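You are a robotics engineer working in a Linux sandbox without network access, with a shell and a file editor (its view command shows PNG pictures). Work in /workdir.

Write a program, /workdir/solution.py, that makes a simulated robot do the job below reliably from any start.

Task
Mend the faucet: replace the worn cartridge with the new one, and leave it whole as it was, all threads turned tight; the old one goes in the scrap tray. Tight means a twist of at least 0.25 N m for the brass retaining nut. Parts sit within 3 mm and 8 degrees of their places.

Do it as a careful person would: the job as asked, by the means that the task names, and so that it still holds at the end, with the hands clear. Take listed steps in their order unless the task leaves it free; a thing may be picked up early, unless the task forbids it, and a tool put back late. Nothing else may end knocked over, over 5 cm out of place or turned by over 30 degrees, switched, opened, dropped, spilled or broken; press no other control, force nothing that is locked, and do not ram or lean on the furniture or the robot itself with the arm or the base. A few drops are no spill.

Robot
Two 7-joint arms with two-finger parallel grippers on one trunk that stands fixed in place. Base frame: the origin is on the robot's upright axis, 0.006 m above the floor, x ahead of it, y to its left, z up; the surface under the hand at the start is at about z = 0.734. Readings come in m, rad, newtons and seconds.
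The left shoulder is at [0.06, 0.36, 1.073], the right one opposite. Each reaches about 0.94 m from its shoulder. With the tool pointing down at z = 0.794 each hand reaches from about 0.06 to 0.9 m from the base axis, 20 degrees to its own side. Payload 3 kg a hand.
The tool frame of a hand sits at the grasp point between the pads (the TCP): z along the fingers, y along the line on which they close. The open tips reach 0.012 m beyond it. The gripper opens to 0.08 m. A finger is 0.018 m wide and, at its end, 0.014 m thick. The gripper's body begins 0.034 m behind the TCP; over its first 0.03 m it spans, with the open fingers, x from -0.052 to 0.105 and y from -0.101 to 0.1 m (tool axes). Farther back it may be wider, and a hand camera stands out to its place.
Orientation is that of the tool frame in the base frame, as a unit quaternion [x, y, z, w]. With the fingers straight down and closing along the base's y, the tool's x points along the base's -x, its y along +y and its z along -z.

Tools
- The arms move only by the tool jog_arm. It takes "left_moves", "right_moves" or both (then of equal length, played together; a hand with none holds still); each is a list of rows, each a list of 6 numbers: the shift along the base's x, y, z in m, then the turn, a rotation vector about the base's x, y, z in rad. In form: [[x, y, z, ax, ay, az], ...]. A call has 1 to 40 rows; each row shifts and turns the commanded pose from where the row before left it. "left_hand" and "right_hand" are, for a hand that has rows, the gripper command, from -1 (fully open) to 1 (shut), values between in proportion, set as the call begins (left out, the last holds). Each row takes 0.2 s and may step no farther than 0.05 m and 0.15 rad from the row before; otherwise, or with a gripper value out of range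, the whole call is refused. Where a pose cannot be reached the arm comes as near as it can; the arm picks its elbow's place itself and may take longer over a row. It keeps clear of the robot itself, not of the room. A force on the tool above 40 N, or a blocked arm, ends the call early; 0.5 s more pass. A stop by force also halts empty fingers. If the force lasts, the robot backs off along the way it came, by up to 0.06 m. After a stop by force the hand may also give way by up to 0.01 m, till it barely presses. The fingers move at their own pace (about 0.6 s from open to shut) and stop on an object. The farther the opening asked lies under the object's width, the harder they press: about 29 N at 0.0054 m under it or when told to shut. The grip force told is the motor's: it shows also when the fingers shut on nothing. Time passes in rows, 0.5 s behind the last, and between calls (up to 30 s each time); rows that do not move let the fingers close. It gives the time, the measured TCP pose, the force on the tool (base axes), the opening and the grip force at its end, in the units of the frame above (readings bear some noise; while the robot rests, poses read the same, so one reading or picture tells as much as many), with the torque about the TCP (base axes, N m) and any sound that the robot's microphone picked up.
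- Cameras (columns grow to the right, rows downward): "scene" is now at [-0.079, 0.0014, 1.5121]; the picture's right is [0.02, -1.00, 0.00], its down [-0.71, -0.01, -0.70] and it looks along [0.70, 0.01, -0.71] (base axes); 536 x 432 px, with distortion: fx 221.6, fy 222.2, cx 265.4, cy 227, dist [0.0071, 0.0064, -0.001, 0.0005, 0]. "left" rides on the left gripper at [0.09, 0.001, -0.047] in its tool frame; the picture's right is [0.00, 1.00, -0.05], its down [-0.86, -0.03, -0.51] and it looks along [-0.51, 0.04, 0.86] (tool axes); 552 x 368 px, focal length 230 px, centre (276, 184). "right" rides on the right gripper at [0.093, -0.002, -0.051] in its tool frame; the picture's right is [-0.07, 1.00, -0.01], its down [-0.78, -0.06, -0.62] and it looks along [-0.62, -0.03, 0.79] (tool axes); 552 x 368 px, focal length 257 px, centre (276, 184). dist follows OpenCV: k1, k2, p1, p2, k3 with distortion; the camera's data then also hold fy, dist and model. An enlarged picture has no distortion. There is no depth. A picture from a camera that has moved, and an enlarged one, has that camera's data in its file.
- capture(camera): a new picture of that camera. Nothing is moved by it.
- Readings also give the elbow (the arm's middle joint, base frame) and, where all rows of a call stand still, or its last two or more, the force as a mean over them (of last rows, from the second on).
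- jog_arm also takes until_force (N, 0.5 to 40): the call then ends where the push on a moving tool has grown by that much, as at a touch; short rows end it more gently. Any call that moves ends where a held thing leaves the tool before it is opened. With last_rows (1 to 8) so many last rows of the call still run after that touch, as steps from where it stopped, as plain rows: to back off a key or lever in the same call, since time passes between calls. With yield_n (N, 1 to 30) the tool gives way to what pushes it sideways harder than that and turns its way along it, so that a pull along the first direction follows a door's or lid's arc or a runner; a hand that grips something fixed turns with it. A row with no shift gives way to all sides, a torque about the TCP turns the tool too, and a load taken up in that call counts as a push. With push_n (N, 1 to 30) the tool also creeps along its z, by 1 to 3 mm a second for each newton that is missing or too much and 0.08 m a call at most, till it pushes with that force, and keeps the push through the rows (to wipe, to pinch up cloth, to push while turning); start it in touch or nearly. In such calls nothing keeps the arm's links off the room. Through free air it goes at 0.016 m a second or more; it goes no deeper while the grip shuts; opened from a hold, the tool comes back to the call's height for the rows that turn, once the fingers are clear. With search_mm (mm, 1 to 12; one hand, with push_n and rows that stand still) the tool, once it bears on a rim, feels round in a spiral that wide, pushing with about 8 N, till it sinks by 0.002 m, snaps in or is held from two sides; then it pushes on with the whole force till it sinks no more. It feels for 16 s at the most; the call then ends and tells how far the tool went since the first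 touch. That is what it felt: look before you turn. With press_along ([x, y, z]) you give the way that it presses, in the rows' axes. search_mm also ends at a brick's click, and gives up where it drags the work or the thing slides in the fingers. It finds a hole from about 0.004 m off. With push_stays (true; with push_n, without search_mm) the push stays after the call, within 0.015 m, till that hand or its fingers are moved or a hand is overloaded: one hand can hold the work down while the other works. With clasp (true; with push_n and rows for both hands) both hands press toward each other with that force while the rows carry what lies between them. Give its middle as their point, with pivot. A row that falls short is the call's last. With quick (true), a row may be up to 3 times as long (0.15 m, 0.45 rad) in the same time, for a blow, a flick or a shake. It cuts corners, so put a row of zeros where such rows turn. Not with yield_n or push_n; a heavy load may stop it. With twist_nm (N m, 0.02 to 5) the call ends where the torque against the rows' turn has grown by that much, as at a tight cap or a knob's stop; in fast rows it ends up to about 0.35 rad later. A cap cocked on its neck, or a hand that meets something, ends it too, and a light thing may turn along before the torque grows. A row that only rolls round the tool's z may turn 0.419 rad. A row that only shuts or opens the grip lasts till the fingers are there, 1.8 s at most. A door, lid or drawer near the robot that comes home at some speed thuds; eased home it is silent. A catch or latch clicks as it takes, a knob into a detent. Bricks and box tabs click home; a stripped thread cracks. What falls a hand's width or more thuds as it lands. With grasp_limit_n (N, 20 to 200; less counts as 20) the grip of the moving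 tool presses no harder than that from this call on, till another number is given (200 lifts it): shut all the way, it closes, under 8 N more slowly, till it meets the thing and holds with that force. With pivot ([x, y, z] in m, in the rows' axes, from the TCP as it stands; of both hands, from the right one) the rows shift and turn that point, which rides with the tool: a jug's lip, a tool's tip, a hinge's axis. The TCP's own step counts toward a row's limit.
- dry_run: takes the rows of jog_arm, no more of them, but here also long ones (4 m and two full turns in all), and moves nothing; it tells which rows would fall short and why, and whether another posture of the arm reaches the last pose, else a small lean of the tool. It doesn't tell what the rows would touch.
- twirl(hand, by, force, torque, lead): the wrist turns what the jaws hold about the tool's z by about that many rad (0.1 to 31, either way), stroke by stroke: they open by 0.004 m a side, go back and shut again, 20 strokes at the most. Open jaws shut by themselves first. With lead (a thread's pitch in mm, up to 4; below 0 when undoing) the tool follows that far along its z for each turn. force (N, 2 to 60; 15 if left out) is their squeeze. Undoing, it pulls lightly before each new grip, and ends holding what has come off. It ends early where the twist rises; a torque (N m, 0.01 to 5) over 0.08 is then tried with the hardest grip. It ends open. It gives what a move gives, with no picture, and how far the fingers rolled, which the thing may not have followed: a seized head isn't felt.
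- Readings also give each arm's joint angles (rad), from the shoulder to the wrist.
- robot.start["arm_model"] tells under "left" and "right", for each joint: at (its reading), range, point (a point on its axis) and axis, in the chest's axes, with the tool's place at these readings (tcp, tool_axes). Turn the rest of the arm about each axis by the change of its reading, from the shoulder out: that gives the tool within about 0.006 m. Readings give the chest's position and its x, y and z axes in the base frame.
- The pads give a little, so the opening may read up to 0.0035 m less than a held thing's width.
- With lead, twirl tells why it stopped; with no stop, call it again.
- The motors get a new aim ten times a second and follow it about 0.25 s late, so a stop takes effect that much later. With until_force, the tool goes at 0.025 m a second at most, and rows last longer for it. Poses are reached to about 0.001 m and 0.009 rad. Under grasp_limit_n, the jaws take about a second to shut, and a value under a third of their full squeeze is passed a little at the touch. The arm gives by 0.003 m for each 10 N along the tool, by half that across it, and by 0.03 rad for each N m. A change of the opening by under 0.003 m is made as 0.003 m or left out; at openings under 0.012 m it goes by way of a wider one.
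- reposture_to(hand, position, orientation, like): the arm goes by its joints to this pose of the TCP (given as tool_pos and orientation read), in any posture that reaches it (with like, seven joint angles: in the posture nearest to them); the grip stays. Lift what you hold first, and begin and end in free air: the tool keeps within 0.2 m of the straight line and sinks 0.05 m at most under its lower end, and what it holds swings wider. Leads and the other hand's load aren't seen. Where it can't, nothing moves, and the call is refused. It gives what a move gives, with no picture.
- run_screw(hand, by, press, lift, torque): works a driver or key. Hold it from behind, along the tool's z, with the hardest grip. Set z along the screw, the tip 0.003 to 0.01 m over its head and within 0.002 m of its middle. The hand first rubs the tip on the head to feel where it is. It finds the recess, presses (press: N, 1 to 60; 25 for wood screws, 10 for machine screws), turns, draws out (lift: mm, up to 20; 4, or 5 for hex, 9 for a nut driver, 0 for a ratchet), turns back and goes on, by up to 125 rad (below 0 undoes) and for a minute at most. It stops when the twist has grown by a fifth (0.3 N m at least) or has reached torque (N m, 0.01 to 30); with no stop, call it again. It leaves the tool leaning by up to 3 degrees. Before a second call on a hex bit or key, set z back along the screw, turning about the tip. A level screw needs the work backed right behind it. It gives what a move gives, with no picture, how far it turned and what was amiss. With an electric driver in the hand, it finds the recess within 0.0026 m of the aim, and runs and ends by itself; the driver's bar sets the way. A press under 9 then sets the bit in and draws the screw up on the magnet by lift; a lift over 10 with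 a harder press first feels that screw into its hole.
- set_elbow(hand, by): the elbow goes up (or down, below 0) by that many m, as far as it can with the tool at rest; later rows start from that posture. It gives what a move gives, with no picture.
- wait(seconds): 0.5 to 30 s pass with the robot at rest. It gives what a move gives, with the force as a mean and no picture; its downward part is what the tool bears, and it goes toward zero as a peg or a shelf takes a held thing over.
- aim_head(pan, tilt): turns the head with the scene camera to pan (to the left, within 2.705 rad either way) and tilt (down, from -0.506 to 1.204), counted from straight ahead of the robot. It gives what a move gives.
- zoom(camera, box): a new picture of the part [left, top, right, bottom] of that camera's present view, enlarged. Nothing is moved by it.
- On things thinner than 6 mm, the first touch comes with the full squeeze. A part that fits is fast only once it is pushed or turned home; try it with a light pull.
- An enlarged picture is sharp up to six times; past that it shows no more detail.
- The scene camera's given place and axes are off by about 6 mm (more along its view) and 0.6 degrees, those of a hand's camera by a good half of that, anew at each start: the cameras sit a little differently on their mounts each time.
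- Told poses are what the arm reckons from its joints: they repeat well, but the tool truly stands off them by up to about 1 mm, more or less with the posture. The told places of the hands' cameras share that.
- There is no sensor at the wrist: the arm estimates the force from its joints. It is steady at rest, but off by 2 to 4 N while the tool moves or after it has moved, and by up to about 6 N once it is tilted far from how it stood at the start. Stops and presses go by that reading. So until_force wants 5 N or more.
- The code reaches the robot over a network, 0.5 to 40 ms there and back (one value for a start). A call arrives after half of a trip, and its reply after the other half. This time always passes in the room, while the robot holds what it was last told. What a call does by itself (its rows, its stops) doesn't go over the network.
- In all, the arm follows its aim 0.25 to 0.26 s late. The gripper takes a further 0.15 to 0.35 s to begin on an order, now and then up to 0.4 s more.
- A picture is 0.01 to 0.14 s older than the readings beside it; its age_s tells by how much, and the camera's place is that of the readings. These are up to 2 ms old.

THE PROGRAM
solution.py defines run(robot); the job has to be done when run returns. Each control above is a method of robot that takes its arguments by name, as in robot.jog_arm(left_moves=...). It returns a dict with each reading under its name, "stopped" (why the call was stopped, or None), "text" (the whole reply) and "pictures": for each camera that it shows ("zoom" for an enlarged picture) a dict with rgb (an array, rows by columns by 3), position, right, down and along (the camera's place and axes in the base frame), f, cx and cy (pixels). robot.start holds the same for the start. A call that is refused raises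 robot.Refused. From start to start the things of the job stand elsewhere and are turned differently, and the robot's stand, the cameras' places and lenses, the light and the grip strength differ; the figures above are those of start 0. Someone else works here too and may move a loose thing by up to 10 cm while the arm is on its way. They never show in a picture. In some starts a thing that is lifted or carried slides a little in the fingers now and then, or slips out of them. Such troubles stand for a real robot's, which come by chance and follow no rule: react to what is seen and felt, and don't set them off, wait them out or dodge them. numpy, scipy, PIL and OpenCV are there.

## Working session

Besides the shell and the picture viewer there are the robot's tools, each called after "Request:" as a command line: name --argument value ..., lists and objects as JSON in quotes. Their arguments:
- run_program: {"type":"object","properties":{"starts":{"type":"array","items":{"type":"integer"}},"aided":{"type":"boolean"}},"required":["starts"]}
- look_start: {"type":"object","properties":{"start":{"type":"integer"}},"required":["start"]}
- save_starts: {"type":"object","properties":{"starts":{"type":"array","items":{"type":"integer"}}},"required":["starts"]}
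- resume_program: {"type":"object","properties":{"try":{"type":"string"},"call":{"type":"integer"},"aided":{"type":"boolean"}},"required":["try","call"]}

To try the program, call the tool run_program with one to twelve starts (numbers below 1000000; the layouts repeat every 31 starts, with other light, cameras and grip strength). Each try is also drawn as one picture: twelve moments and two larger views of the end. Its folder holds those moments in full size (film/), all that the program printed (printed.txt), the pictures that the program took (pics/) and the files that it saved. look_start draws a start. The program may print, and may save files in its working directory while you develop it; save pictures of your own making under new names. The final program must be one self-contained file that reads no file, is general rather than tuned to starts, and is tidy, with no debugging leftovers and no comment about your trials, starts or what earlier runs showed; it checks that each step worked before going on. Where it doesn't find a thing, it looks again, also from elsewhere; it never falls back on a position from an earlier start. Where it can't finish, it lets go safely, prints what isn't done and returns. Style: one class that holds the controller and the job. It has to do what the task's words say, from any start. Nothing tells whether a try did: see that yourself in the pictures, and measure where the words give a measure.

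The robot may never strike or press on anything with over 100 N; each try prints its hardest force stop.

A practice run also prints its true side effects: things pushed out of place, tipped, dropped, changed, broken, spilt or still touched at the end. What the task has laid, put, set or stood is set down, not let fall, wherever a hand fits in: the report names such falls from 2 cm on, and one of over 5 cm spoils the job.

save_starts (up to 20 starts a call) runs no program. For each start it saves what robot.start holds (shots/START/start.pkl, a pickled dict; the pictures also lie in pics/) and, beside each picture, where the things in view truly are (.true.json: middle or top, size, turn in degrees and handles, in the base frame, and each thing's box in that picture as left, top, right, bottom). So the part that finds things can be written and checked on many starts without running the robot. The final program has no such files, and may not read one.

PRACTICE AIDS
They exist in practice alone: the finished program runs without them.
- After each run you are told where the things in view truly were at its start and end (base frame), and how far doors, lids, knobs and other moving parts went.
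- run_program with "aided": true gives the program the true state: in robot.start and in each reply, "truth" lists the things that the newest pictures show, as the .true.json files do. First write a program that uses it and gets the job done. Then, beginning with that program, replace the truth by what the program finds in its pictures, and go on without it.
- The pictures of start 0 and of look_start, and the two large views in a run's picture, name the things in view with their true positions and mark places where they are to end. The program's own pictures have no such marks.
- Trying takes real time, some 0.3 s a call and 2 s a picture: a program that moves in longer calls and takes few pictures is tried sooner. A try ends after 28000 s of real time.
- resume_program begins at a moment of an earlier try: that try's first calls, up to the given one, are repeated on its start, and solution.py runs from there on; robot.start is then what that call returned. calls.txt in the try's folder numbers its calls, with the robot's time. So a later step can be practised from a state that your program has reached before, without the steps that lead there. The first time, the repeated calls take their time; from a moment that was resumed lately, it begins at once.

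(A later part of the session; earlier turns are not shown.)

```bash
cd /workdir && cat src/00_head.py src/10_class.py src/20_vision.py
```

```text
"""Replace the worn cartridge of a mixer faucet and put the faucet together again.

The hand cameras find every part by fitting its edges.  Lever, dome and nut are taken off and set
aside on bare table, the cartridges are exchanged, and the three go back on in reverse order.
"""

import itertools
import re
from functools import partial
from types import SimpleNamespace

import cv2
import numpy as np
from scipy.optimize import least_squares
from scipy.spatial.transform import Rotation

MM = 1e-3
DEG = np.pi / 180
UP = np.array([0.0, 0.0, 1.0])
DOWN = np.diag([-1.0, 1.0, -1.0, 1.0])  # the tool pointing down, its camera on the side of -x
SIDES = {"left": 1, "right": -1}
PARTS = ("lever", "dome", "nut", "worn cartridge", "new cartridge")

# Shapes in mm; their common scale is measured.  A frame has its origin in the middle of the thing's
# foot and z along its axis; the lever's handle and the spout point along x.
#   rims: (radius, z) of circular edges        walls: (radius, from z, to z) of cylinders
#   lines: chains of straight edges            solid, bar: (z, radius) profile and box that hide edges
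#   boxes: corners of what must be kept clear of        sight: (x, z, radius) of what a close view shows
#   grip, width: height (a scaled and a fixed share) at which the jaws take it, and its width there
#   pitches: degrees at which it can rest      seat: height of the foot on the faucet
#   entry, resists: heights over the seat at which the close fit begins, and at which it takes force
#   tips: opening and height at which the fingertips can press a part that snaps on
SHAPES = {
    "cartridge": dict(
        rims=[(17.8, 0.5), (18.5, 5.2), (18.4, 9.2), (17.7, 42.0), (12.7, 42.0), (12.6, 51.3), (5.0, 52.2), (5.2, 76.2)],
        walls=[(18.3, 2, 41), (12.7, 42, 51), (5.1, 53, 76)],
        solid=[(0, 18.0), (41.4, 18.0), (41.5, 12.5), (51.6, 12.5), (51.7, 5.1), (77, 5.1)],
        boxes=[[(-18, -18, 0), (18, 18, 52)], [(-6, -6, 52), (6, 6, 77)]],
        sight=(0, 38, 45), grip=(52.2, 15.5), width=10.4, pitches=(0, 90), seat=88.5, entry=24, resists=20.5),
    "nut": dict(
        corners=12,
        rims=[(25.0, 0.0), (24.9, 32.8), (13.0, 33.5)],
        walls=[(24.9, 1, 32)],
        solid=[(0, 24.1), (33.5, 24.1)],
        boxes=[[(-24, -24, 0), (24, 24, 34)]],
        sight=(0, 17, 35), grip=(64.9, -31), width=48.0, pitches=(0, 90, 180), seat=100.7, entry=13, resists=4.5),
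    "dome": dict(
        rims=[(27.7, 0.0), (25.1, 39.7), (13.1, 42.8)],
        walls=[(27.7, 1, 33)],
        solid=[(0, 27.7), (34.7, 27.7), (39.7, 24.5), (41.6, 15.0)],
        boxes=[[(-27, -27, 0), (27, 27, 42)]],
        sight=(0, 21, 38), grip=(66.6, -31), width=54.6, pitches=(0, 90, 180), seat=99.0, entry=37, resists=2.0,
        tips=(28, 41.6)),
    "lever": dict(
        rims=[(17.8, 0.4), (17.8, 23.8), (14.6, 27.1)],
        walls=[(17.8, 1, 23)],
        dots=[(5.2, 3.0, 27.0), (-5.2, 3.0, 27.0)],
        lines=[[(20, 7.7, 23.5), (84, 7.6, 24.4)], [(20, -7.7, 23.5), (84, -7.6, 24.4)],
               [(86.9, -6, 25.5), (86.9, 6, 25.5)]],
        solid=[(0, 17.7), (24, 17.7), (27, 14.2)], bar=[(10, -7, 17), (85, 7, 23.4)],
        boxes=[[(-18, -18, 0), (18, 18, 27)], [(18, -8, 16), (88, 8, 27)]],
        sight=(33, 18, 58), grip=(0, 16.5), width=35.0, pitches=(0, 13, 180), seat=147.4, entry=19, resists=3.0,
        tips=(0, 27)),
    "body": dict(
        rims=[(27.3, 99.1), (22.0, 99.4), (21.4, 112.3), (18.6, 110.7)],
        walls=[(27.5, 70, 98), (22.0, 100, 111)],
        solid=[(21, 27.5), (98, 27.5), (98.8, 21.8), (110, 21.8)],
        boxes=[[(-28, -28, 0), (28, 28, 112)]],
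        sight=(0, 130, 52)),
    "faucet": dict(
        rims=[(33.0, 22.0)],
        walls=[(27.5, 30, 70)],
        lines=[[(127, 0, 20), (-43.3, 119.5, 20), (-127, 0, 20), (43.3, -119.5, 20), (127, 0, 20)],
               [(32, 11.5, 60), (130, 11.5, 99)], [(32, -11.5, 60), (130, -11.5, 99)]],
        boxes=[[(20, -13, 45), (75, 13, 92)], [(75, -14, 60), (176, 14, 117)]],
        slab=(-35 * DEG, [(-104, -73, 0), (104, 73, 21)]),
        sight=(20, 50, 160)),
    "leaflet": dict(
        unscaled=True,
        lines=[[(-210, -96, 2), (210, -96, 2), (210, 59, 264), (-210, 59, 264), (-210, -96, 2)],
               [(79, -79, 30), (197, -79, 30), (197, -38, 100), (79, -38, 100), (79, -79, 30)]],
        boxes=[[(-212, 19.5 * k - 98, 0), (212, 98 - 4.5 * k, 33.3 * (k + 1))] for k in range(8)]),
}

# The arms, in m and rad, and spheres (x, y, z, radius) that cover a gripper's body and its camera.
UPPER_ARM, FOREARM, FOREARM_CRANK, WRIST_OFFSET, TOOL_LENGTH = 0.3266, 0.3928, 0.2116, 0.088, 0.207
LONGEST_SPAN, WIDEST_TURN, WIDEST_TILT = 0.714, 2.7, 62 * DEG
TURNS, LEANS = np.arange(0, 360, 30) * DEG, np.arange(-180, 180, 10) * DEG
STIFFNESS = 1850.0  # N/m against a push down
HAND_SPHERES = np.array([(0, y, -0.066, 0.032) for y in (-0.075, -0.04, 0, 0.04, 0.075)]
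                        + [(-0.028, y, -0.06, 0.026) for y in (-0.05, 0, 0.05)]
                        + [(0.09, 0, -0.055, 0.022), (0.06, 0, -0.085, 0.028), (0, 0, -0.15, 0.075), (0, 0, -0.22, 0.07)])

# Views that tell how a hand camera sits: the wrist's turn, its sway, the thing's place in the tool's axes.
CALIBRATION_VIEWS = [(0.0, 0.0, (0, 0, 0.2)), (-2.0, 0.0, (0, 0, 0.16)), (-2.0, 0.0, (0, 0, 0.09)),
                     (-0.6, 0.3, (0.02, 0.05, 0.13)), (0.0, 0.0, (0.04, 0, 0.095)), (0.6, -0.3, (0.02, -0.05, 0.11)),
                     (2.0, 0.0, (0, 0, 0.09)), (2.0, 0.0, (0, 0, 0.17))]

TABLE_GUESS = 0.74
TRAY_FLOOR = 0.004
CELL = 0.004
GRID = np.dstack(np.meshgrid(np.arange(0.2, 1.12, CELL), np.arange(-0.7, 0.7, CELL)))
GOOD_MATCH = 0.34
HOVER = 0.065
PITCH = 1.5 * MM
TIGHT = 0.4  # N m: the 0.25 asked for, and a margin for the reading
LIGHT, STEADYING, FIRM = 4.0, 12.0, 31.0  # N
ATTEMPTS = 8


class FaucetRepair:
    """Controller and job.  A step that fails raises RuntimeError and is tried again."""

    def __init__(self, robot):
        self.robot = robot
        self.readings = dict(robot.start)
        self.sounds = []
        self.strain = np.zeros(3)  # how far the commanded place is off the tool's during a push
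        self.cameras = {}  # hand -> its camera's last picture and the tool's pose then
        self.mounts = {hand: np.zeros(6) for hand in SIDES}
        self.calibrated = False
        self.working = "right"  # the hand that has to make room before the other one moves
        self.failures = 0  # of the present step
        self.scale = 0.96
        self.table = TABLE_GUESS
        self.poses = {}  # thing -> 4x4 pose
        self.lost = {}  # part -> where it last was
        self.mounted = ["worn cartridge", "nut", "dome", "lever"]
        self.held = None  # name, hand, width, and the hold: the tool's pose in the part's frame
        self.tray = None  # a box is a pose and its half sizes
        self.clutter = []
        self.bare = None  # for each cell of the grid, how far the bare table reaches round it

    # ------------------------------------------------------------------ geometry

    @staticmethod
    def frame(position=(0, 0, 0), yaw=0.0, pitch=0.0, roll=0.0):
        """4x4 pose: turned about z, then about its own y, then about its own x."""
        pose = np.eye(4)
        pose[:3, :3] = Rotation.from_euler("ZYX", [yaw, pitch, roll]).as_matrix()
        pose[:3, 3] = position
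        return pose

    @staticmethod
    def shifted(pose, by):
        pose = pose.copy()
        pose[..., :3, 3] += by
        return pose

    @staticmethod
    def placed(pose, points):
        return np.asarray(points, float) @ pose[:3, :3].T + pose[:3, 3]

    @staticmethod
    def unit(vectors):
        return vectors / np.maximum(np.linalg.norm(vectors, axis=-1, keepdims=True), 1e-12)

    @staticmethod
    def wrapped(angle, period=2 * np.pi):
        return (angle + period / 2) % period - period / 2

    @staticmethod
    def heading(vector):
        return np.arctan2(vector[..., 1], vector[..., 0])

    @staticmethod
    def tilt(pose):
        return np.arccos(np.clip(pose[2, 2], -1, 1))

    # ------------------------------------------------------------------ pictures

    def view_of(self, hand, picture, blinds=()):
        """A hand camera's picture; blinds are the corners of solids that are in the way."""
        rgb = np.asarray(picture["rgb"])
        view = SimpleNamespace(hand=hand, picture=picture, rgb=rgb, f=picture["f"], fields={},
                               centre=np.array([picture["cx"], picture["cy"]]) - 0.5,
                               clear=np.pad(np.ones(np.array(rgb.shape[:2]) - 6, np.uint8), 3))
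        self.correct(view, self.mounts[hand])
        for corners in blinds:
            pixels = np.clip(self.project(view, corners), -5000, 5000).round().astype(np.int32)
            cv2.fillConvexPoly(view.clear, cv2.convexHull(pixels), 0)
        return view

    @staticmethod
    def correct(view, mount):
        """Set the view's camera: as told, but for the mount's error (a shift and a turn in the camera's axes)."""
        axes = np.array([view.picture[key] for key in ("right", "down", "along")], float)
        view.eye = np.array(view.picture["position"]) + mount[:3] @ axes
        view.axes = Rotation.from_rotvec(mount[3:]).as_matrix() @ axes

    @staticmethod
    def project(view, points):
        local = (np.asarray(points) - view.eye) @ view.axes.T
        return view.centre + view.f * local[..., :2] / np.maximum(local[..., 2:], 1e-3)

    @staticmethod
    def on_level(view, pixels, z):
        """Where the rays through the pixels meet the level plane at height z."""
        flat = (np.asarray(pixels, float) - view.centre) / view.f
        rays = np.concatenate([flat, np.ones_like(flat[..., :1])], -1) @ view.axes
        return view.eye + rays * (z - view.eye[2]) / np.minimum(rays[..., 2:], -1e-3)

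    @staticmethod
    def pixels_per_metre(view, point):
        return view.f / max((point - view.eye) @ view.axes[2], 0.02)

    @staticmethod
    def cells(view, pixels):
        """Rows and columns of the pixels; those outside the picture fall on its border."""
        pixels = np.clip(pixels + 0.5, 0, np.array(view.clear.shape[::-1]) - 1).astype(int)
        return pixels[..., 1], pixels[..., 0]

    @staticmethod
    def sample(image, pixels):
        pixels = pixels.astype(np.float32)
        return cv2.remap(image, pixels[..., 0], pixels[..., 1], cv2.INTER_LINEAR)

    @staticmethod
    def colours(view):
        """Logarithmic brightness, redness and blueness."""
        if "colours" not in view.fields:
            red, green, blue = np.log(cv2.GaussianBlur(view.rgb.astype(np.float32), (0, 0), 0.9) + 25).transpose(2, 0, 1)
            view.fields["colours"] = np.dstack([(red + green + blue) / 3, red - green, blue - (red + green) / 2])
        return view.fields["colours"]

    def edge_field(self, view):
        """Cosine and sine of twice the edges' direction, with length near 1 on the crest of a clear edge."""
        if "edges" not in view.fields:
            image = self.colours(view) * np.float32([1.0, 1.5, 1.5])
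            dx, dy = cv2.Sobel(image, -1, 1, 0, scale=0.125), cv2.Sobel(image, -1, 0, 1, scale=0.125)
            xx, yy, xy = (dx * dx).sum(2), (dy * dy).sum(2), (dx * dy).sum(2)
            crest = cv2.dilate(xx + yy, np.ones((5, 5), np.uint8)) + max(4 * np.median(xx + yy), 0.012 ** 2)
            view.fields["edges"] = np.dstack([xx - yy, 2 * xy]) * np.float32(view.clear / crest)[..., None]
        return view.fields["edges"]

    def edges_near(self, view, radius):
        """For each of 12 directions, the strongest such edge within the radius of each pixel."""
        if radius not in view.fields:
            field = self.edge_field(view)
            length = np.linalg.norm(field, axis=2)
            disc = cv2.getStructuringElement(cv2.MORPH_ELLIPSE, (2 * radius + 1, 2 * radius + 1))
            layers = []
            for angle in np.arange(12) * np.pi / 6:
                along = np.maximum(2 * field @ np.float32([np.cos(angle), np.sin(angle)]) - length, 0)
                layers.append(np.pad(cv2.GaussianBlur(cv2.dilate(along, disc), (0, 0), 0.4 * radius)[1:-1, 1:-1], 1))
            view.fields[radius] = np.array(layers)
        return view.fields[radius]

    # ------------------------------------------------------------------ fitting shapes to edges

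    def along_lines(self, lines, spacing):
        """Points and directions along straight edges."""
        points, tangents = [], []
        for start, end in np.asarray(lines, float):
            count = max(2, round(np.linalg.norm(end - start) / spacing))
            points.append(start + (end - start) * (np.arange(count)[:, None] + 0.5) / count)
            tangents.append(np.tile(self.unit(end - start), (count, 1)))
        return np.vstack(points), np.vstack(tangents)

    @staticmethod
    def shape(name):
        return SHAPES[name.split()[-1]]

    def size(self, name, key):
        """A measure of the thing, in m."""
        return np.array(self.shape(name)[key]) * MM * (1.0 if "unscaled" in self.shape(name) else self.scale)

    def middle(self, name, pose=None):
        x, z, _ = self.size(name, "sight")
        return self.placed(self.poses[name] if pose is None else pose, (x, 0, z))

    def edges_of(self, shape, eye):
        """Points (mm) and directions on the shape's edges, with its cylinders' outlines as the eye sees them."""

        def ring(radius, z, angles):
            return np.stack([radius * np.cos(angles), radius * np.sin(angles), np.full(len(angles), z)], 1)

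        side = 2 * np.pi / shape.get("corners", 1)
        lines = [pair for chain in shape.get("lines", []) for pair in itertools.pairwise(chain)]
        circles = list(shape.get("dots", []))
        for radius, z in shape.get("rims", []):
            if "corners" in shape:
                lines += itertools.pairwise(ring(radius, z, side * (np.arange(shape["corners"] + 1) + 0.5)))
            else:
                circles.append((0, radius, z))
        for radius, low, high in shape.get("walls", []):
            angles = self.heading(eye) + np.array([1, -1]) * np.arccos(radius / max(np.hypot(*eye[:2]), radius))
            if "corners" in shape:
                angles = side * (angles // side + 0.5)
            lines += zip(ring(radius, low, angles), ring(radius, high, angles))
        pieces = [self.along_lines(lines, 3.0)]
        for y, radius, z in circles:
            angles = np.linspace(0, 2 * np.pi, round(12 + 1.5 * radius), endpoint=False)
            pieces.append((ring(radius, z, angles) + [0, y, 0], ring(1, 0, angles + np.pi / 2)))
        return [np.vstack(part) for part in zip(*pieces)]

    def outline(self, shown, hiding, eye):
        """Points and directions on the edges that the eye sees; the things are given as (name, height in mm)."""
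        metres = MM * (1.0 if "unscaled" in self.shape(shown[0][0]) else self.scale)
        eye = eye / metres
        edges = [self.edges_of(self.shape(name), eye) for name, _ in shown]
        points = np.vstack([edge[0] + lift * UP for edge, (_, lift) in zip(edges, shown)])
        rays = points[:, None] + self.unit(eye - points)[:, None] * np.geomspace(1.5, 90, 22)[:, None]
        hidden = np.zeros(rays.shape[:2], bool)
        for name, lift in hiding:
            shape, z = self.shape(name), rays[..., 2] - lift
            if "solid" in shape:
                heights, radii = np.transpose(shape["solid"])
                width = np.minimum(np.interp(z - 0.4, heights, radii, 0, 0), np.interp(z + 0.4, heights, radii, 0, 0))
                hidden |= np.hypot(rays[..., 0], rays[..., 1]) < width - 0.25
            if "bar" in shape:
                low, high = np.array(shape["bar"]) + lift * UP
                hidden |= np.all((rays > low) & (rays < high), -1)
        seen = ~hidden.any(1)
        return points[seen] * metres, np.vstack([edge[1] for edge in edges])[seen]

    def model_of(self, name):
        """A function from the eye, in the thing's frame, to the edges seen.  Body and faucet come with their parts."""
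        stack = [("body", 0)] + [(part, self.shape(part)["seat"]) for part in self.mounted]
        shown = hiding = {"body": stack, "faucet": stack + [("faucet", 0)]}.get(name, [(name, 0)])
        if name in self.mounted:
            hiding = [(part, lift - self.shape(name)["seat"]) for part, lift in stack]
        return lambda eye: self.outline(shown, hiding, eye)

    def drawn(self, view, model, pose):
        """The model's edge points in its own frame, their pixels, and the edges' normals in the picture."""
        points, tangents = model(self.placed(np.linalg.inv(pose), view.eye))
        pixels = self.project(view, self.placed(pose, points))
        along = self.unit(self.project(view, self.placed(pose, points + 1e-4 * tangents)) - pixels)
        return points, pixels, along[:, ::-1] * [1, -1]

    def edge_strength(self, view, pixels, normals, steps):
        """Strength of edges of the expected direction, at steps along each normal."""
        field = self.sample(self.edge_field(view), pixels[:, None] + normals[:, None] * steps[:, None])
        double = 2 * self.heading(normals)[:, None]
        along = field[..., 0] * np.cos(double) + field[..., 1] * np.sin(double)
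        return np.maximum(3 * along - 2 * np.linalg.norm(field, axis=2), 0)

    def match(self, views, model, pose, tolerance=0.7):
        """How well the model's edges lie on edges of the pictures, within the tolerance in pixels; from 0 to 1."""
        scores = []
        for view in views:
            _, pixels, normals = self.drawn(view, model, pose)
            strength = self.edge_strength(view, pixels, normals, np.linspace(-tolerance, tolerance, 7)).max(1)
            scores.append(strength.sum() / max(view.clear[self.cells(view, pixels)].sum(), 0.6 * len(pixels)))
        return float(np.mean(scores))

    def sweep(self, view, model, pose, shifts, radius):
        """Rough match of the model for each of the shifts; edges count within the radius in pixels."""
        points, pixels, normals = self.drawn(view, model, pose)
        some = slice(None, None, max(1, len(points) // 110))
        layers = self.edges_near(view, int(np.clip(round(radius), 1, 12)))
        layer = np.round(self.heading(normals[some]) * 12 / np.pi).astype(int) % 12
        row, column = self.cells(view, self.project(view, self.placed(pose, points[some]) + shifts[:, None]))
        return layers[layer, row, column].sum(1) / np.maximum(view.clear[row, column].sum(1), 0.6 * len(layer))

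    def refine(self, views, model, pose, slack, reach, axes=np.eye(3)):
        """Pull the model onto the edges that lie within reach (m) of it.

        slack tells how far it may shift along, and turn about, each of the axes (0: not at all).
        """
        slack = np.asarray(slack, float)
        free = slack > 0
        gone = np.zeros(6)
        for share in (1, 1, 0.6, 0.6, 0.35, 0.2, 0.1, 0.1):
            rows, errors = [np.diag(1 / slack[free])], [-gone[free] / slack[free]]
            for view in views:
                points, pixels, normals = self.drawn(view, model, pose)
                density = self.pixels_per_metre(view, pose[:3, 3])
                span = max(2.0, share * reach * density)
                steps = np.linspace(-1.5 * span, 1.5 * span, 2 * int(2 * span) + 9)
                strength = self.edge_strength(view, pixels, normals, steps)
                best = steps[np.argmax(strength * np.exp(-0.5 * (steps / span) ** 2), 1)]
                around = (strength * np.exp(-0.25 * (steps - best[:, None]) ** 2)) ** 2
                offset = (around * steps).sum(1) / (around.sum(1) + 1e-9)
                weight = np.sqrt(around.max(1) ** 0.5 / (1 + (2 * offset / span) ** 2)) / span
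                arms = points @ pose[:3, :3].T
                motions = [np.broadcast_to(axis, arms.shape) for axis in axes.T]
                motions += [np.cross(axis, arms) for axis in axes.T]
                moved = self.project(view, arms + pose[:3, 3] + 1e-5 * np.array(motions)[free])
                rows.append((((moved - pixels) * normals).sum(2) * weight).T / 1e-5)
                errors.append(offset * weight)
            change = np.zeros(6)
            change[free] = np.linalg.lstsq(np.vstack(rows), np.concatenate(errors), rcond=None)[0]
            gone += change
            pose = self.shifted(pose, axes @ change[:3])
            pose[:3, :3] = Rotation.from_rotvec(axes @ change[3:]).as_matrix() @ pose[:3, :3]
        return pose

    def fit(self, views, model, guesses, spread, step, slack, axes=np.eye(3), tries=4, tolerance=0.7):
        """The best pose of the model within the spread (along the axes) of any guess, and its match."""
        ticks = [np.arange(-round(size / step), round(size / step) + 1) * step for size in spread]
        shifts = np.array(list(itertools.product(*ticks))) @ axes.T
        middle = np.mean([guess[:3, 3] for guess in guesses], 0)
        rough = []
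        for guess in guesses:
            scores = sum(self.sweep(view, model, guess, shifts, 0.7 * step * self.pixels_per_metre(view, middle))
                         for view in views)
            for _ in range(min(2, len(shifts))):
                best = scores.argmax()
                rough.append((scores[best], self.shifted(guess, shifts[best])))
                scores = np.where(np.linalg.norm(shifts - shifts[best], axis=1) < 1.5 * step, 0, scores)
        rough.sort(key=lambda entry: -entry[0])
        poses = [self.refine(views, model, pose, slack, step, axes) for _, pose in rough[:tries]]
        return max(((pose, self.match(views, model, pose, tolerance)) for pose in poses), key=lambda entry: entry[1])
```

```bash
cd /workdir && cat src/30_motion.py src/40_find.py
```

```text
    # ------------------------------------------------------------------ the robot

    def call(self, control, **arguments):
        """Use a control; note its readings and sounds, and whether a held part is still there."""
        try:
            reply = getattr(self.robot, control)(**arguments)
        except self.robot.Refused as refusal:
            raise RuntimeError(f"{control} was refused: {refusal}") from refusal
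        self.readings.update(reply)
        self.sounds += re.findall(r"\b(snap|pop|crack)", " ".join(re.findall("heard:.*", reply["text"])))
        if reply["stopped"]:
            self.strain = np.zeros(3)
        held = self.held
        if held:
            self.poses[held.name] = self.tool(held.hand) @ np.linalg.inv(held.hold)
            if self.opening(held.hand) < held.width - 0.003 or "left the tool" in (reply["stopped"] or ""):
                self.lose(held.name)
                raise RuntimeError(f"the {held.name} slipped out of the fingers")
        return reply

    def tool(self, hand):
        pose = self.frame(self.readings[f"{hand}_tool_pos"])
        pose[:3, :3] = Rotation.from_quat(self.readings[f"{hand}_orientation"]).as_matrix()
        return pose

    def force(self, hand):
        return np.array(self.readings[f"{hand}_wrist_force"])

    def twist(self, hand):
        return self.readings[f"{hand}_torque"][2]

    def opening(self, hand):
        return self.readings[f"{hand}_grip_width"]

    def jog(self, hand, rows, **options):
        """Play rows of shifts and turns; returns why they were stopped, if they were."""
        return self.call("jog_arm", **{f"{hand}_moves": np.asarray(rows, float).tolist()}, **options)["stopped"]

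    def nudge(self, hand, shift, turn=0.0, rows=1, **options):
        """Shift the tool and turn it about the vertical."""
        return self.jog(hand, [np.r_[shift, 0, 0, turn] / rows] * rows, **options)

    def rest(self):
        """Let arm and fingers come to a standstill."""
        self.call("wait", seconds=0.5)

    def set_jaws(self, hand, opening):
        self.jog(hand, np.zeros((2, 6)), **{f"{hand}_hand": float(np.clip(1 - opening / 0.04, -1, 1))})
        for _ in range(3):
            if abs(self.opening(hand) - opening) < 0.003 or (opening == 0 and self.readings[f"{hand}_finger_force"] > 12):
                return
            self.rest()

    def fingers(self, hand):
        """The corners of each finger, with a margin."""
        corners = np.array([(x, self.opening(hand) / 2 + y, z) for x in (-0.011, 0.011)
                            for y, z in ((-0.001, 0.013), (0.015, 0.013), (-0.001, -0.036), (0.033, -0.036))])
        return [self.placed(self.tool(hand), corners * [1, side, 1]) for side in (1, -1)]

    def corners_of(self, name):
        return [self.placed(self.poses[name], list(itertools.product(*zip(low - 2 * MM, high + 2 * MM))))
                for low, high in self.size(name, "boxes")]

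    def blinds(self, hand, wanted):
        """The fingers, and the loose parts but for the wanted one."""
        loose = [name for name in PARTS if name in self.poses and name not in self.mounted and name != wanted]
        return self.fingers(hand) + [corners for name in loose for corners in self.corners_of(name)]

    def capture(self, hand, wanted=None):
        picture = self.call("capture", camera=hand)["pictures"][hand]
        self.cameras[hand] = (picture, self.tool(hand))
        return self.view_of(hand, picture, self.blinds(hand, wanted))

    def zoom(self, hand, name, margin=0.008):
        """An enlarged view of the thing."""
        picture, tool_then = self.cameras[hand]
        view = self.view_of(hand, picture)
        point = self.placed(tool_then @ np.linalg.inv(self.tool(hand)), self.middle(name))
        radius = (self.size(name, "sight")[2] + margin) * self.pixels_per_metre(view, point)
        whole = np.array(view.clear.shape[::-1])
        half = whole * np.clip(radius / whole[1], 1 / 12, 1 / 2)
        centre = np.clip(self.project(view, point), half, whole - half)
        box = [round(edge) for edge in (*(centre - half), *(centre + half))]
        return self.view_of(hand, self.call("zoom", camera=hand, box=box)["pictures"]["zoom"], self.blinds(hand, name))

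    # ------------------------------------------------------------------ reach and room

    @staticmethod
    def shoulder(hand):
        return np.array([0.06, 0.36 * SIDES[hand], 1.073])

    def posture(self, hand, tools, swivel=0.0):
        """The arm for each pose of the tool, with the elbow swivelled that far from its highest place."""
        axis = tools[:, :3, 2]
        flange = tools[:, :3, 3] - TOOL_LENGTH * axis
        forearm = self.unit(flange - self.shoulder(hand))
        for _ in range(3):
            hinge = self.unit(np.cross(forearm, axis))
            wrist = flange - WRIST_OFFSET * np.cross(axis, hinge)
            span = np.linalg.norm(wrist - self.shoulder(hand), axis=1, keepdims=True)
            line = (wrist - self.shoulder(hand)) / span
            across = self.unit(np.cross(UP, line))
            raised = np.cross(line, across) * np.cos(swivel) + across * np.sin(swivel)
            dip = np.arccos(np.clip((span ** 2 + FOREARM ** 2 - UPPER_ARM ** 2) / (2 * span * FOREARM), -1, 1))
            forearm = line * np.cos(dip + FOREARM_CRANK) - raised * np.sin(dip + FOREARM_CRANK)
        turn = np.arctan2(-(tools[:, :3, 0] * hinge).sum(1), (tools[:, :3, 1] * hinge).sum(1))
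        return SimpleNamespace(
            wrist=wrist, elbow=wrist - FOREARM * (line * np.cos(dip) - raised * np.sin(dip)), forearm=forearm,
            inward=-SIDES[hand] * hinge, span=span[:, 0], turn=self.wrapped(turn + SIDES[hand] * np.pi / 4),
            bend=(forearm * axis).sum(1), roll=(hinge * across).sum(1))

    def boxes_of(self, name):
        """The boxes that a thing fills, each as a pose and its half sizes."""
        corners = [(self.poses[name], box) for box in self.size(name, "boxes")]
        if "slab" in self.shape(name):
            yaw, box = self.shape(name)["slab"]
            corners.append((self.poses[name] @ self.frame(yaw=yaw), np.array(box) * MM * self.scale))
        return [(pose @ self.frame((low + high) / 2), (high - low) / 2) for pose, (low, high) in corners]

    def obstacles(self, ignored=()):
        ignored = [*ignored, self.held and self.held.name]
        boxes = [box for name in self.poses if name not in ignored for box in self.boxes_of(name)]
        boxes += [] if "clutter" in ignored else self.clutter
        return boxes + ([self.tray] if self.tray and "tray" not in ignored else [])

    @staticmethod
    def distance(points, boxes, flat=False):
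        """From each point to the nearest of the boxes; if flat, as seen from above."""
        nearest = np.full(points.shape[:-1], 1.0)
        for pose, half in boxes:
            beyond = np.abs((points - pose[:3, 3]) * [1, 1, not flat] @ pose[:3, :3]) - half
            nearest = np.minimum(nearest, np.sqrt(np.square(np.maximum(beyond, 0)).sum(-1)))
        return nearest

    def room(self, hand, tools, opening, ignored=(), swivel=25 * DEG):
        """For each pose of the tool, the least gap between arm, hand or held part and the things round them."""
        spheres = [HAND_SPHERES] + [[(0, side * (opening / 2 + 0.007), 0.002, 0.011),
                                     (0, side * (opening / 2 + 0.016), -0.02, 0.015)] for side in (1, -1)]
        if self.held and self.held.name not in ignored:
            corners = [corner for low, high in self.size(self.held.name, "boxes")
                       for corner in itertools.product(*zip(low, (low + high) / 2, high))]
            spheres.append(np.c_[self.placed(np.linalg.inv(self.held.hold), corners), np.zeros(len(corners))])
        spheres = np.vstack(spheres)
        centres = [(tools[:, :3, :3] @ spheres[:, :3].T).transpose(0, 2, 1) + tools[:, None, :3, 3]]
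        radii = list(spheres[:, 3])
        for arm in (self.posture(hand, tools, side * swivel) for side in (1, -1)):
            for back, aside, radius in ((0, 0, 0.06), (0, 0.07, 0.06), (0.07, 0.085, 0.045), (0.14, 0.07, 0.05),
                                        (0.21, 0.03, 0.065), (0.29, 0, 0.07)):
                centres.append((arm.wrist - back * arm.forearm + aside * arm.inward)[:, None])
                radii.append(radius)
            centres.append(arm.elbow[:, None])
            radii.append(0.08)
        centres = np.concatenate(centres, 1)
        over_table = 0.03 + 5 * (centres[..., 2] - 1.15 * np.array(radii) - self.table)
        return np.minimum(self.distance(centres, self.obstacles(ignored)) - radii, over_table).min(1)

    def effort(self, hand, tools, opening, ignored=()):
        """How awkward each pose of the tool is; infinite if it is out of reach or too near to something."""
        arm = self.posture(hand, tools)
        able = ((arm.span < LONGEST_SPAN) & (arm.span > 0.25) & (np.abs(arm.turn) < WIDEST_TURN)
                & (arm.bend < 0.96) & (arm.bend > -0.75) & (arm.roll > -0.3) & (-tools[:, 2, 2] > np.cos(WIDEST_TILT)))
        room = np.zeros(len(tools))
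        if able.any():
            room[able] = self.room(hand, tools[able], opening, ignored)
        effort = (np.maximum(0.035 - room, 0) / 0.015) ** 2 + (np.maximum(arm.span - 0.685, 0) / 0.02) ** 2
        return np.where(room > 0.008, effort + 0.2 * (arm.turn / 2) ** 4, np.inf)

    # ------------------------------------------------------------------ moving

    def between(self, hand, start, goal, step):
        """Poses along the straight way to the goal; the tool turns the way round that the wrist allows."""
        swings, yaws = [], []
        for pose in (start, goal):
            swings.append(self.unit(np.cross(-UP, pose[:3, 2])) * self.tilt(pose @ DOWN))
            yaws.append(self.heading(Rotation.from_rotvec(-swings[-1]).apply(-pose[:3, 0])))
        ends = np.array([start, goal])
        expected = np.diff(self.posture(hand, ends).turn + self.heading(ends[:, :3, 3] - self.shoulder(hand)))[0]
        turn = expected + self.wrapped(yaws[1] - yaws[0] - expected)
        shift, swing = goal[:3, 3] - start[:3, 3], swings[1] - swings[0]
        count = int(max(np.linalg.norm(shift) / step, (abs(turn) + np.linalg.norm(swing)) / 0.145)) + 1
        shares = np.linspace(0, 1, count + 1)[:, None]
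        poses = np.tile(np.eye(4), (count + 1, 1, 1))
        poses[:, :3, :3] = (Rotation.from_rotvec(swings[0] + shares * swing)
                            * Rotation.from_rotvec((yaws[0] + shares * turn) * UP)).as_matrix()
        poses[:, :3, 3] = start[:3, 3] + shares * shift
        return poses @ DOWN

    def glide(self, hand, goal, step=0.03, **options):
        """Go straight to the goal."""
        poses = self.between(hand, self.tool(hand), goal, step)
        turns = Rotation.from_matrix(poses[1:, :3, :3] @ poses[:-1, :3, :3].transpose(0, 2, 1)).as_rotvec()
        rows = np.c_[np.diff(poses[:, :3, 3], axis=0), turns]
        for first in range(0, len(rows), 40):
            stopped = self.jog(hand, rows[first:first + 40], **options)
            if stopped:
                raise RuntimeError(f"the {hand} hand was stopped: {stopped}")
        if not self.near(self.tool(hand), goal, 0.008, 4 * DEG):
            raise RuntimeError(f"the {hand} hand fell short of its goal")

    @staticmethod
    def near(one, other, distance, angle):
        turn = Rotation.from_matrix(one[:3, :3] @ other[:3, :3].T).magnitude()
        return np.linalg.norm(one[:3, 3] - other[:3, 3]) < distance and turn < angle

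    def settle(self, hand, goal):
        """Take out what a move has left of the way to the goal."""
        for gain in (0.9, 0.6, 0.6, 0.5, 0.5):
            tool = self.tool(hand)
            error = np.r_[goal[:3, 3] - tool[:3, 3], Rotation.from_matrix(goal[:3, :3] @ tool[:3, :3].T).as_rotvec()]
            if np.hypot(*error[:2]) < 0.4 * MM and abs(error[2]) < MM and np.linalg.norm(error[3:]) < 0.6 * DEG:
                return
            self.jog(hand, [gain * error])

    def lower(self, hand, goal):
        """Go down to the goal gently, and stop if something is in the way."""
        self.glide(hand, self.shifted(goal, 1.5 * MM * UP), 0.005, until_force=11)
        self.settle(hand, goal)

    def push(self, hand, force, depth):
        """Creep straight down until the tool bears with the force or a part snaps; False if not within the depth."""
        start = self.tool(hand)[:3, 3]
        self.sounds = []
        for _ in range(70):
            here, felt = self.tool(hand)[:3, 3], self.force(hand)
            bears = felt[2] > force + (-2 if -self.strain[2] * STIFFNESS > force else 4)
            if bears or "snap" in self.sounds:
                return True
            if start[2] - here[2] > depth:
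                break
            step = 0.6 * (start - here) + 0.1 * MM * (felt - np.clip(felt, -3.5, 3.5))
            step[2] = -(1.2 if -self.strain[2] > MM and felt[2] > force - 9 else 2.4) * MM
            if not self.nudge(hand, step):
                self.strain += here + step - self.tool(hand)[:3, 3]
        return False

    def relax(self, hand):
        """End a push."""
        strain, self.strain = self.strain, np.zeros(3)
        if np.linalg.norm(strain) > MM:
            self.nudge(hand, -0.9 * strain)

    def over(self, hand, tool, height):
        return self.within_reach(hand, self.shifted(tool, height * UP), LONGEST_SPAN + 0.002)

    def rise(self, hand, by):
        self.glide(hand, self.over(hand, self.tool(hand), by), 0.01)

    def within_reach(self, hand, tool, span):
        """The pose, drawn toward the shoulder if the arm would span more than that."""
        excess = max(self.posture(hand, tool[None]).span[0] - span, 0)
        return self.shifted(tool, 1.15 * excess * self.unit((self.shoulder(hand) - tool[:3, 3]) * [1, 1, 0]))

    def routes(self, hand, start, goal):
        """Ways to the goal, each as its corners: the straight one, then ever higher ones."""
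        yield [goal]
        lowest = max(start[2, 3], goal[2, 3])
        across = (goal[:3, 3] - start[:3, 3]) * [1, 1, 0]
        for height in np.arange(lowest, max(lowest + 0.1, self.table + 0.45), 0.04):
            for early, late in ((0.4, 0.4), (0, 0.4), (0.4, 0), (0, 0)):
                corners = [self.shifted(start, early * across + (height - start[2, 3]) * UP),
                           self.shifted(goal, -late * across + (height - goal[2, 3]) * UP)]
                yield [self.within_reach(hand, corner, LONGEST_SPAN - 0.004)
                       for corner, end in zip(corners, (start, goal)) if corner[2, 3] > end[2, 3] + 0.002] + [goal]

    def travel(self, hand, goal):
        """Take the lowest way to the goal that keeps clear of everything; the other hand makes room first."""
        if self.working not in (None, hand):
            self.park(self.working)
        self.working = hand
        start = self.tool(hand)
        needed = min(0.025, *self.room(hand, np.array([start, goal]), self.opening(hand), swivel=35 * DEG)) - 0.004
< truncated lines 273-351 >
...< 0.072]
        if trays:
            self.tray = min(trays, key=lambda box: self.off_axis(box[0]))
        return bool(trays)

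    def find_new_cartridge(self, views):
        """The new cartridge is the thing beside the faucet that most views show bluest; returns whether there is one."""
        colours, shown = self.from_above(views, 0.022)
        ranked = np.sort([cv2.dilate(layer, None, iterations=3) for layer in colours[..., 2] * shown] * shown, 0)[::-1]
        blue = cv2.GaussianBlur(np.take_along_axis(ranked, np.maximum(shown.sum(0) // 2, 1)[None], 0)[0], (0, 0), 1.5)
        points = self.grid_at(TRAY_FLOOR)
        blue *= np.linalg.norm(points - self.poses["faucet"][:3, 3], axis=2) < 0.45
        blue *= self.distance(points, self.obstacles(["new cartridge", "clutter"]), flat=True) > 0
        if blue.max() > 0.4:
            self.poses["new cartridge"] = self.frame(points.reshape(-1, 3)[blue.argmax()])
        return blue.max() > 0.4

    def map_table(self, views):
        """Where the table is bare, and which other things lie on it."""
        colours, shown = self.from_above(views, 0.0)
        covered = self.agreed(np.linalg.norm(colours / [0.5, 0.1, 0.14], axis=-1) > 1, shown, 0.85)
        covered = cv2.morphologyEx(covered, cv2.MORPH_OPEN, np.ones((4, 4), np.uint8))
        self.bare = CELL * cv2.distanceTransform(np.uint8((covered == 0) & (shown.sum(0) >= 2)), cv2.DIST_L2, 5)
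        known = self.obstacles(["clutter"])
        self.clutter = [(pose, half) for pose, half in self.patches(covered, 0.075)
                        if 0.015 < half[:2].max() < 0.055 and self.distance(pose[:3, 3], known, flat=True) > 0.05]

    def fit_standing(self, views, name, pose, yaws):
        """The pose of a large thing that stands near that pose, turned from it by about one of the yaws; or None."""
        guesses = [pose @ self.frame(yaw=yaw * DEG) for yaw in yaws]
        height = 0.018 if name == "faucet" and not self.calibrated else 0.0
        pose, match = self.fit(views, self.model_of(name), guesses, (0.03, 0.03, height), 0.006,
                               (0.02, 0.02, height, 0, 0, 0.2), tolerance=2.5)
        return pose if match > GOOD_MATCH else None

    def find_standing(self, views, name, centre, spread, back=0.0):
        """The pose of a large thing that stands, turned any way, about that far back from the centre; or None."""
        guesses = [self.frame((*centre, self.table), yaw * DEG) @ self.frame((0, back, 0)) for yaw in range(0, 360, 4)]
        height = 0.015 if name == "faucet" and not self.calibrated else 0.0
        rough, _ = self.fit(views, self.model_of(name), guesses, (*spread, 0), 0.012, (0.02, 0.02, height, 0, 0, 0.2),
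                            tries=12, tolerance=2.5)
        return self.fit_standing(views, name, rough, (-4, -2, 0, 2, 4, 180))

    def set_faucet(self, pose):
        """Note the faucet's pose; the parts on it go along."""
        self.poses["faucet"] = self.poses["body"] = pose
        for name in self.mounted:
            self.poses[name] = self.seat(name)

    def seat(self, name):
        return self.poses["faucet"] @ self.frame(self.size(name, "seat") * UP)

    def off_axis(self, pose):
        return np.linalg.norm(pose[..., :2, 3] - self.poses["faucet"][:2, 3], axis=-1)

    def read_table(self, views):
        """Find what stands round the faucet; returns whether all of it was found.  The leaflet faces the faucet."""
        leaflet = self.find_standing(views, "leaflet", self.poses["faucet"][:2, 3], (0.18, 0.18), back=0.3)
        if leaflet is not None:
            self.poses["leaflet"] = leaflet
        found = [leaflet is not None, self.find_tray(views),
                 "worn cartridge" not in self.mounted or self.find_new_cartridge(views)]
        self.map_table(views)
        return all(found)

    def survey(self):
        """Look over the whole table from above, from more places if something is missed."""
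        views = []
        for places in ([(0.62, 0.33), (0.52, 0.08)], [(0.42, 0.3), (0.64, 0.12)], [(0.55, 0.45), (0.56, 0.2)]):
            for hand, (x, y) in itertools.product(SIDES, places):
                self.travel(hand, self.frame((x, y * SIDES[hand], TABLE_GUESS + 0.45), 0, 11 * DEG) @ DOWN)
                views.append(self.capture(hand, "new cartridge"))
            faucet = self.find_standing(views, "faucet", (0.67, 0), (0.24, 0.34))
            if faucet is not None:
                self.table = faucet[2, 3]
                self.set_faucet(faucet)
                if self.read_table(views[-4:]) or (len(views) > 4 and self.read_table(views)):
                    return views
        raise RuntimeError("faucet, leaflet, scrap tray and new cartridge were not all found")

    # ------------------------------------------------------------------ how the cameras sit

    def calibrate(self):
        """Look at the faucet from all sides with both hands; that gives the cameras' mounts, scale and table."""
        views = []
        for hand in sorted(SIDES, key=lambda hand: hand == self.nearest_hand(self.middle("body"))):
            for turn, sway, offset in CALIBRATION_VIEWS:
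                self.travel(hand, self.viewpoint(hand, self.middle("body"), offset, turn, sway))
                views.append(self.zoom(hand, "body", 0.018))
        for spread in (0.021, 0.006):
            misses = self.adjust(self.sightings(views, spread))
            for view in views:
                self.correct(view, self.mounts[view.hand])
        if any(sum(miss < 1.2 * MM for miss in misses[hand]) < 5 for hand in SIDES):
            self.mounts = {hand: np.zeros(6) for hand in SIDES}
            raise RuntimeError("the views of the faucet do not agree")
        self.calibrated = True

    def sightings(self, views, spread):
        """Each view that shows the faucet's head, with the head's place in the camera's axes."""
        guesses = [self.poses["body"] @ self.frame(yaw=yaw * DEG) for yaw in (-4, 0, 4)]
        found = []
        for view in views:
            pose, match = self.fit([view], self.model_of("body"), guesses, [spread] * 3, 0.003,
                                   (0.01, 0.01, 0.01, 0, 0, 0.1), tolerance=1.0)
            if match > GOOD_MATCH:
                found.append((view, view.axes @ (self.middle("body", pose) - view.eye)))
        return found

    def adjust(self, sightings):
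        """Set mounts, scale and the faucet's place so that the sightings agree; returns each hand's misses."""
        first = self.middle("body")

        def misses(unknowns):
            for view, seen in sightings:
                mount = unknowns[4:10] if view.hand == "left" else unknowns[10:16]
                self.correct(view, mount)
                place = view.axes @ (first + unknowns[:3] + SIDES[view.hand] * unknowns[16:] - view.eye)
                miss, ray = place - seen * (1 + unknowns[3]), self.unit(seen)
                yield miss - 0.85 * (miss @ ray) * ray

        def residuals(unknowns):
            return np.concatenate([unknowns / doubts] + [miss / (0.2 * MM) for miss in misses(unknowns)])

        doubts = np.r_[[0.02] * 3, 0.06, [0.0035, 0.0035, 0.006, 0.007, 0.007, 0.007] * 2, [0.5 * MM] * 3]
        unknowns = least_squares(residuals, np.zeros(19), loss="soft_l1", f_scale=2.0, x_scale=doubts).x
        sizes = [np.linalg.norm(miss) for miss in misses(unknowns)]
        self.mounts = {"left": unknowns[4:10], "right": unknowns[10:16]}
        self.scale *= 1 + unknowns[3]
        self.set_faucet(self.shifted(self.poses["faucet"], first + unknowns[:3] - self.middle("body")))
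        self.table = self.poses["faucet"][2, 3]
        return {hand: [size for size, (view, _) in zip(sizes, sightings) if view.hand == hand] for hand in SIDES}

    # ------------------------------------------------------------------ close looks

    def nearest_hand(self, point):
        return min(SIDES, key=lambda hand: np.linalg.norm(point - self.shoulder(hand)))

    def close_up(self, hand, name):
        """Stop at two places close over the thing, at other ones after each failure."""
        load = self.held.hold[2, 3] if self.held else 0.0
        turn = (0.0, 0.9, -0.9)[self.failures % 3]
        return self.from_both_sides(hand, self.middle(name), 0.03, 0.085 + load, turn)

    def far_off(self, hand, point, height):
        """Stop at two places that have the point in the middle of the picture."""
        turn = SIDES[hand] * (0.8, -0.6, 1.8)[self.failures % 3]
        return self.from_both_sides(hand, point, 0.07 - 0.45 * height, height, turn)

    def rests(self, name, pitches=None):
        """The ways in which the part can lie on a level surface, with its middle over the origin."""
        corners = [corner for box in self.size(name, "boxes") for corner in itertools.product(*box.T)]
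        poses = []
        for pitch in pitches or self.shape(name)["pitches"]:
            period = 360 if name == "lever" or pitch % 180 else 360 / self.shape(name).get("corners", 360)
            for yaw in np.arange(0, period, 7.5):
                pose = self.frame(yaw=yaw * DEG, pitch=pitch * DEG)
                foot = [*self.middle(name, pose)[:2], self.placed(pose, corners)[:, 2].min()]
                poses.append(self.shifted(pose, -np.array(foot)))
        return poses

    def lose(self, name):
        self.held = None
        self.lost.setdefault(name, self.middle(name))
        del self.poses[name]

    def measure(self, hand, name):
        """Measure a part where it should be: at rest on something level or, if that fits much better, askew.

        Returns whether it is there.
        """
        views = [self.zoom(hand, name, 0.012) for _ in self.close_up(hand, name)]
        model, expected = self.model_of(name), self.poses[name]
        guesses = [self.shifted(rest, self.middle(name) - self.middle(name, rest)) for rest in self.rests(name)
                   if rest[:3, 2] @ expected[:3, 2] > 0.9 and (name != "lever" or rest[:3, 0] @ expected[:3, 0] > 0.9)]
        pose, match = self.fit(views, model, guesses or [expected], (0.021, 0.021, 0.009), 0.003,
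                               (0.01, 0.01, 0.01, 0, 0, 0.2), tries=6)
        guesses = [pose] + [pose @ self.frame(yaw=turn, pitch=pitch * DEG) @ self.frame(yaw=-turn)
                            for turn in TURNS[::2] for pitch in (10, 22)]
        askew, better = self.fit(views, model, guesses, [0.009] * 3, 0.003, (0.01, 0.01, 0.01, 0.2, 0.2, 0.2))
        if max(match, better - 0.07) < GOOD_MATCH:
            return False
        self.poses[name] = askew if better - 0.07 > match else pose
        self.lost.pop(name, None)
        return True

    def locate(self, hand, name):
        if not self.measure(hand, name):
            if name in self.mounted:
                self.locate_faucet(hand)
            else:
                self.lose(name)
            raise RuntimeError(f"the {name} is not where it should be")

    def search(self, name):
        """Look for a lost part on faucet, slab, table and trays: round where it was last, then all over."""
        last, model, slack = self.lost[name], self.model_of(name), (0.01, 0.01, 0.004, 0, 0, 0.2)
        slab = self.shape("faucet")["slab"][1][1][2] * MM * self.scale
        seated = [self.seat(name) @ self.frame(0.024 * UP, yaw, pitch * DEG)
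                  for yaw in np.arange(0, 360, 10) * DEG for pitch in (0, 14, 28)]
        for centre, spread in ((last[:2], 0.13), (last[:2], 0.3), ((0.66, 0.3), 0.33), ((0.66, -0.3), 0.33)):
            point = np.array([*centre, self.table])
            hand, away = self.nearest_hand(point), self.off_axis(self.frame(point))
            views = [self.capture(hand, name) for _ in self.far_off(hand, point, 0.11 + 0.7 * spread)]
            levels = [TRAY_FLOOR / 2, slab] if away < spread + 0.1 else [TRAY_FLOOR / 2]
            lying = [self.shifted(rest, point + level * UP) for rest in self.rests(name) for level in levels]
            fits = [self.fit(views, model, lying, (spread, spread, 0), 0.003 + spread / 43, slack, tries=24)]
            if away < spread:
                fits.append(self.fit(views, model, seated, (0.008, 0.008, 0.024), 0.004, slack, tries=8))
            for self.poses[name], match in sorted(fits, key=lambda entry: -entry[1]):
                if match > 0.6 * GOOD_MATCH and self.measure(self.nearest_hand(self.middle(name)), name):
                    return
            self.lose(name)
        raise RuntimeError(f"the {name} was not found")

    def locate_faucet(self, hand):
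        """Measure the faucet anew: its turn by the slab, its axis by its head."""
        wide, close = zip(*[(self.capture(hand), self.zoom(hand, "body")) for _ in self.close_up(hand, "body")])
        rough = self.fit_standing(wide, "faucet", self.poses["faucet"], range(-15, 16, 5))
        if rough is not None:
            guesses = [rough @ self.frame(yaw=yaw * DEG) for yaw in (-15, -7.5, 0, 7.5)]
            head, match = self.fit(close, self.model_of("body"), guesses, (0.006, 0.006, 0.002), 0.002,
                                   (0.005, 0.005, 0.003, 0, 0, 0.2))
            if match > GOOD_MATCH:
                self.set_faucet(self.frame((*head[:2, 3], (head[2, 3] + self.table) / 2), self.heading(rough[:3, 0])))
                return
        moved = self.find_standing(wide, "faucet", self.poses["faucet"][:2, 3], (0.13, 0.13))
        if moved is None:
            self.survey()
        else:
            self.set_faucet(moved)
        raise RuntimeError("the faucet is not where it should be")

    def locate_tray(self, hand):
        """Measure the scrap tray anew, looking past what the hand holds."""
        if not self.find_tray([self.capture(hand, None if self.held else "worn cartridge")
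                               for _ in self.from_both_sides(hand, self.tray[0][:3, 3], 0.02, 0.2, aside=0.12)]):
            self.survey()

    def check_hold(self):
        """See how the part sits in the jaws: whether it has slid down or, if that fits much better, swung."""
        held = self.held
        views = [self.zoom(held.hand, held.name)]
        model, tool = self.model_of(held.name), self.tool(held.hand)
        axes = self.frame(yaw=self.heading(tool[:3, 1]) - np.pi / 2)[:3, :3]
        spin = 0.1 * (held.name == "lever")
        pose, match = self.fit(views, model, [self.poses[held.name]], (0, 0, 0.012), 0.002,
                               (0, 0.001, 0.005, 0, 0, spin), axes)
        guesses = [tool @ self.frame(pitch=pitch * DEG) @ np.linalg.inv(held.hold) for pitch in range(-36, 37, 6)]
        swung, better = self.fit(views, model, guesses, (0.008, 0, 0.012), 0.002,
                                 (0.005, 0.001, 0.005, 0, 0.2, spin), axes, tries=8)
        if max(match, better - 0.05) > 0.7 * GOOD_MATCH:
            held.hold = np.linalg.inv(swung if better - 0.05 > match else pose) @ tool
```

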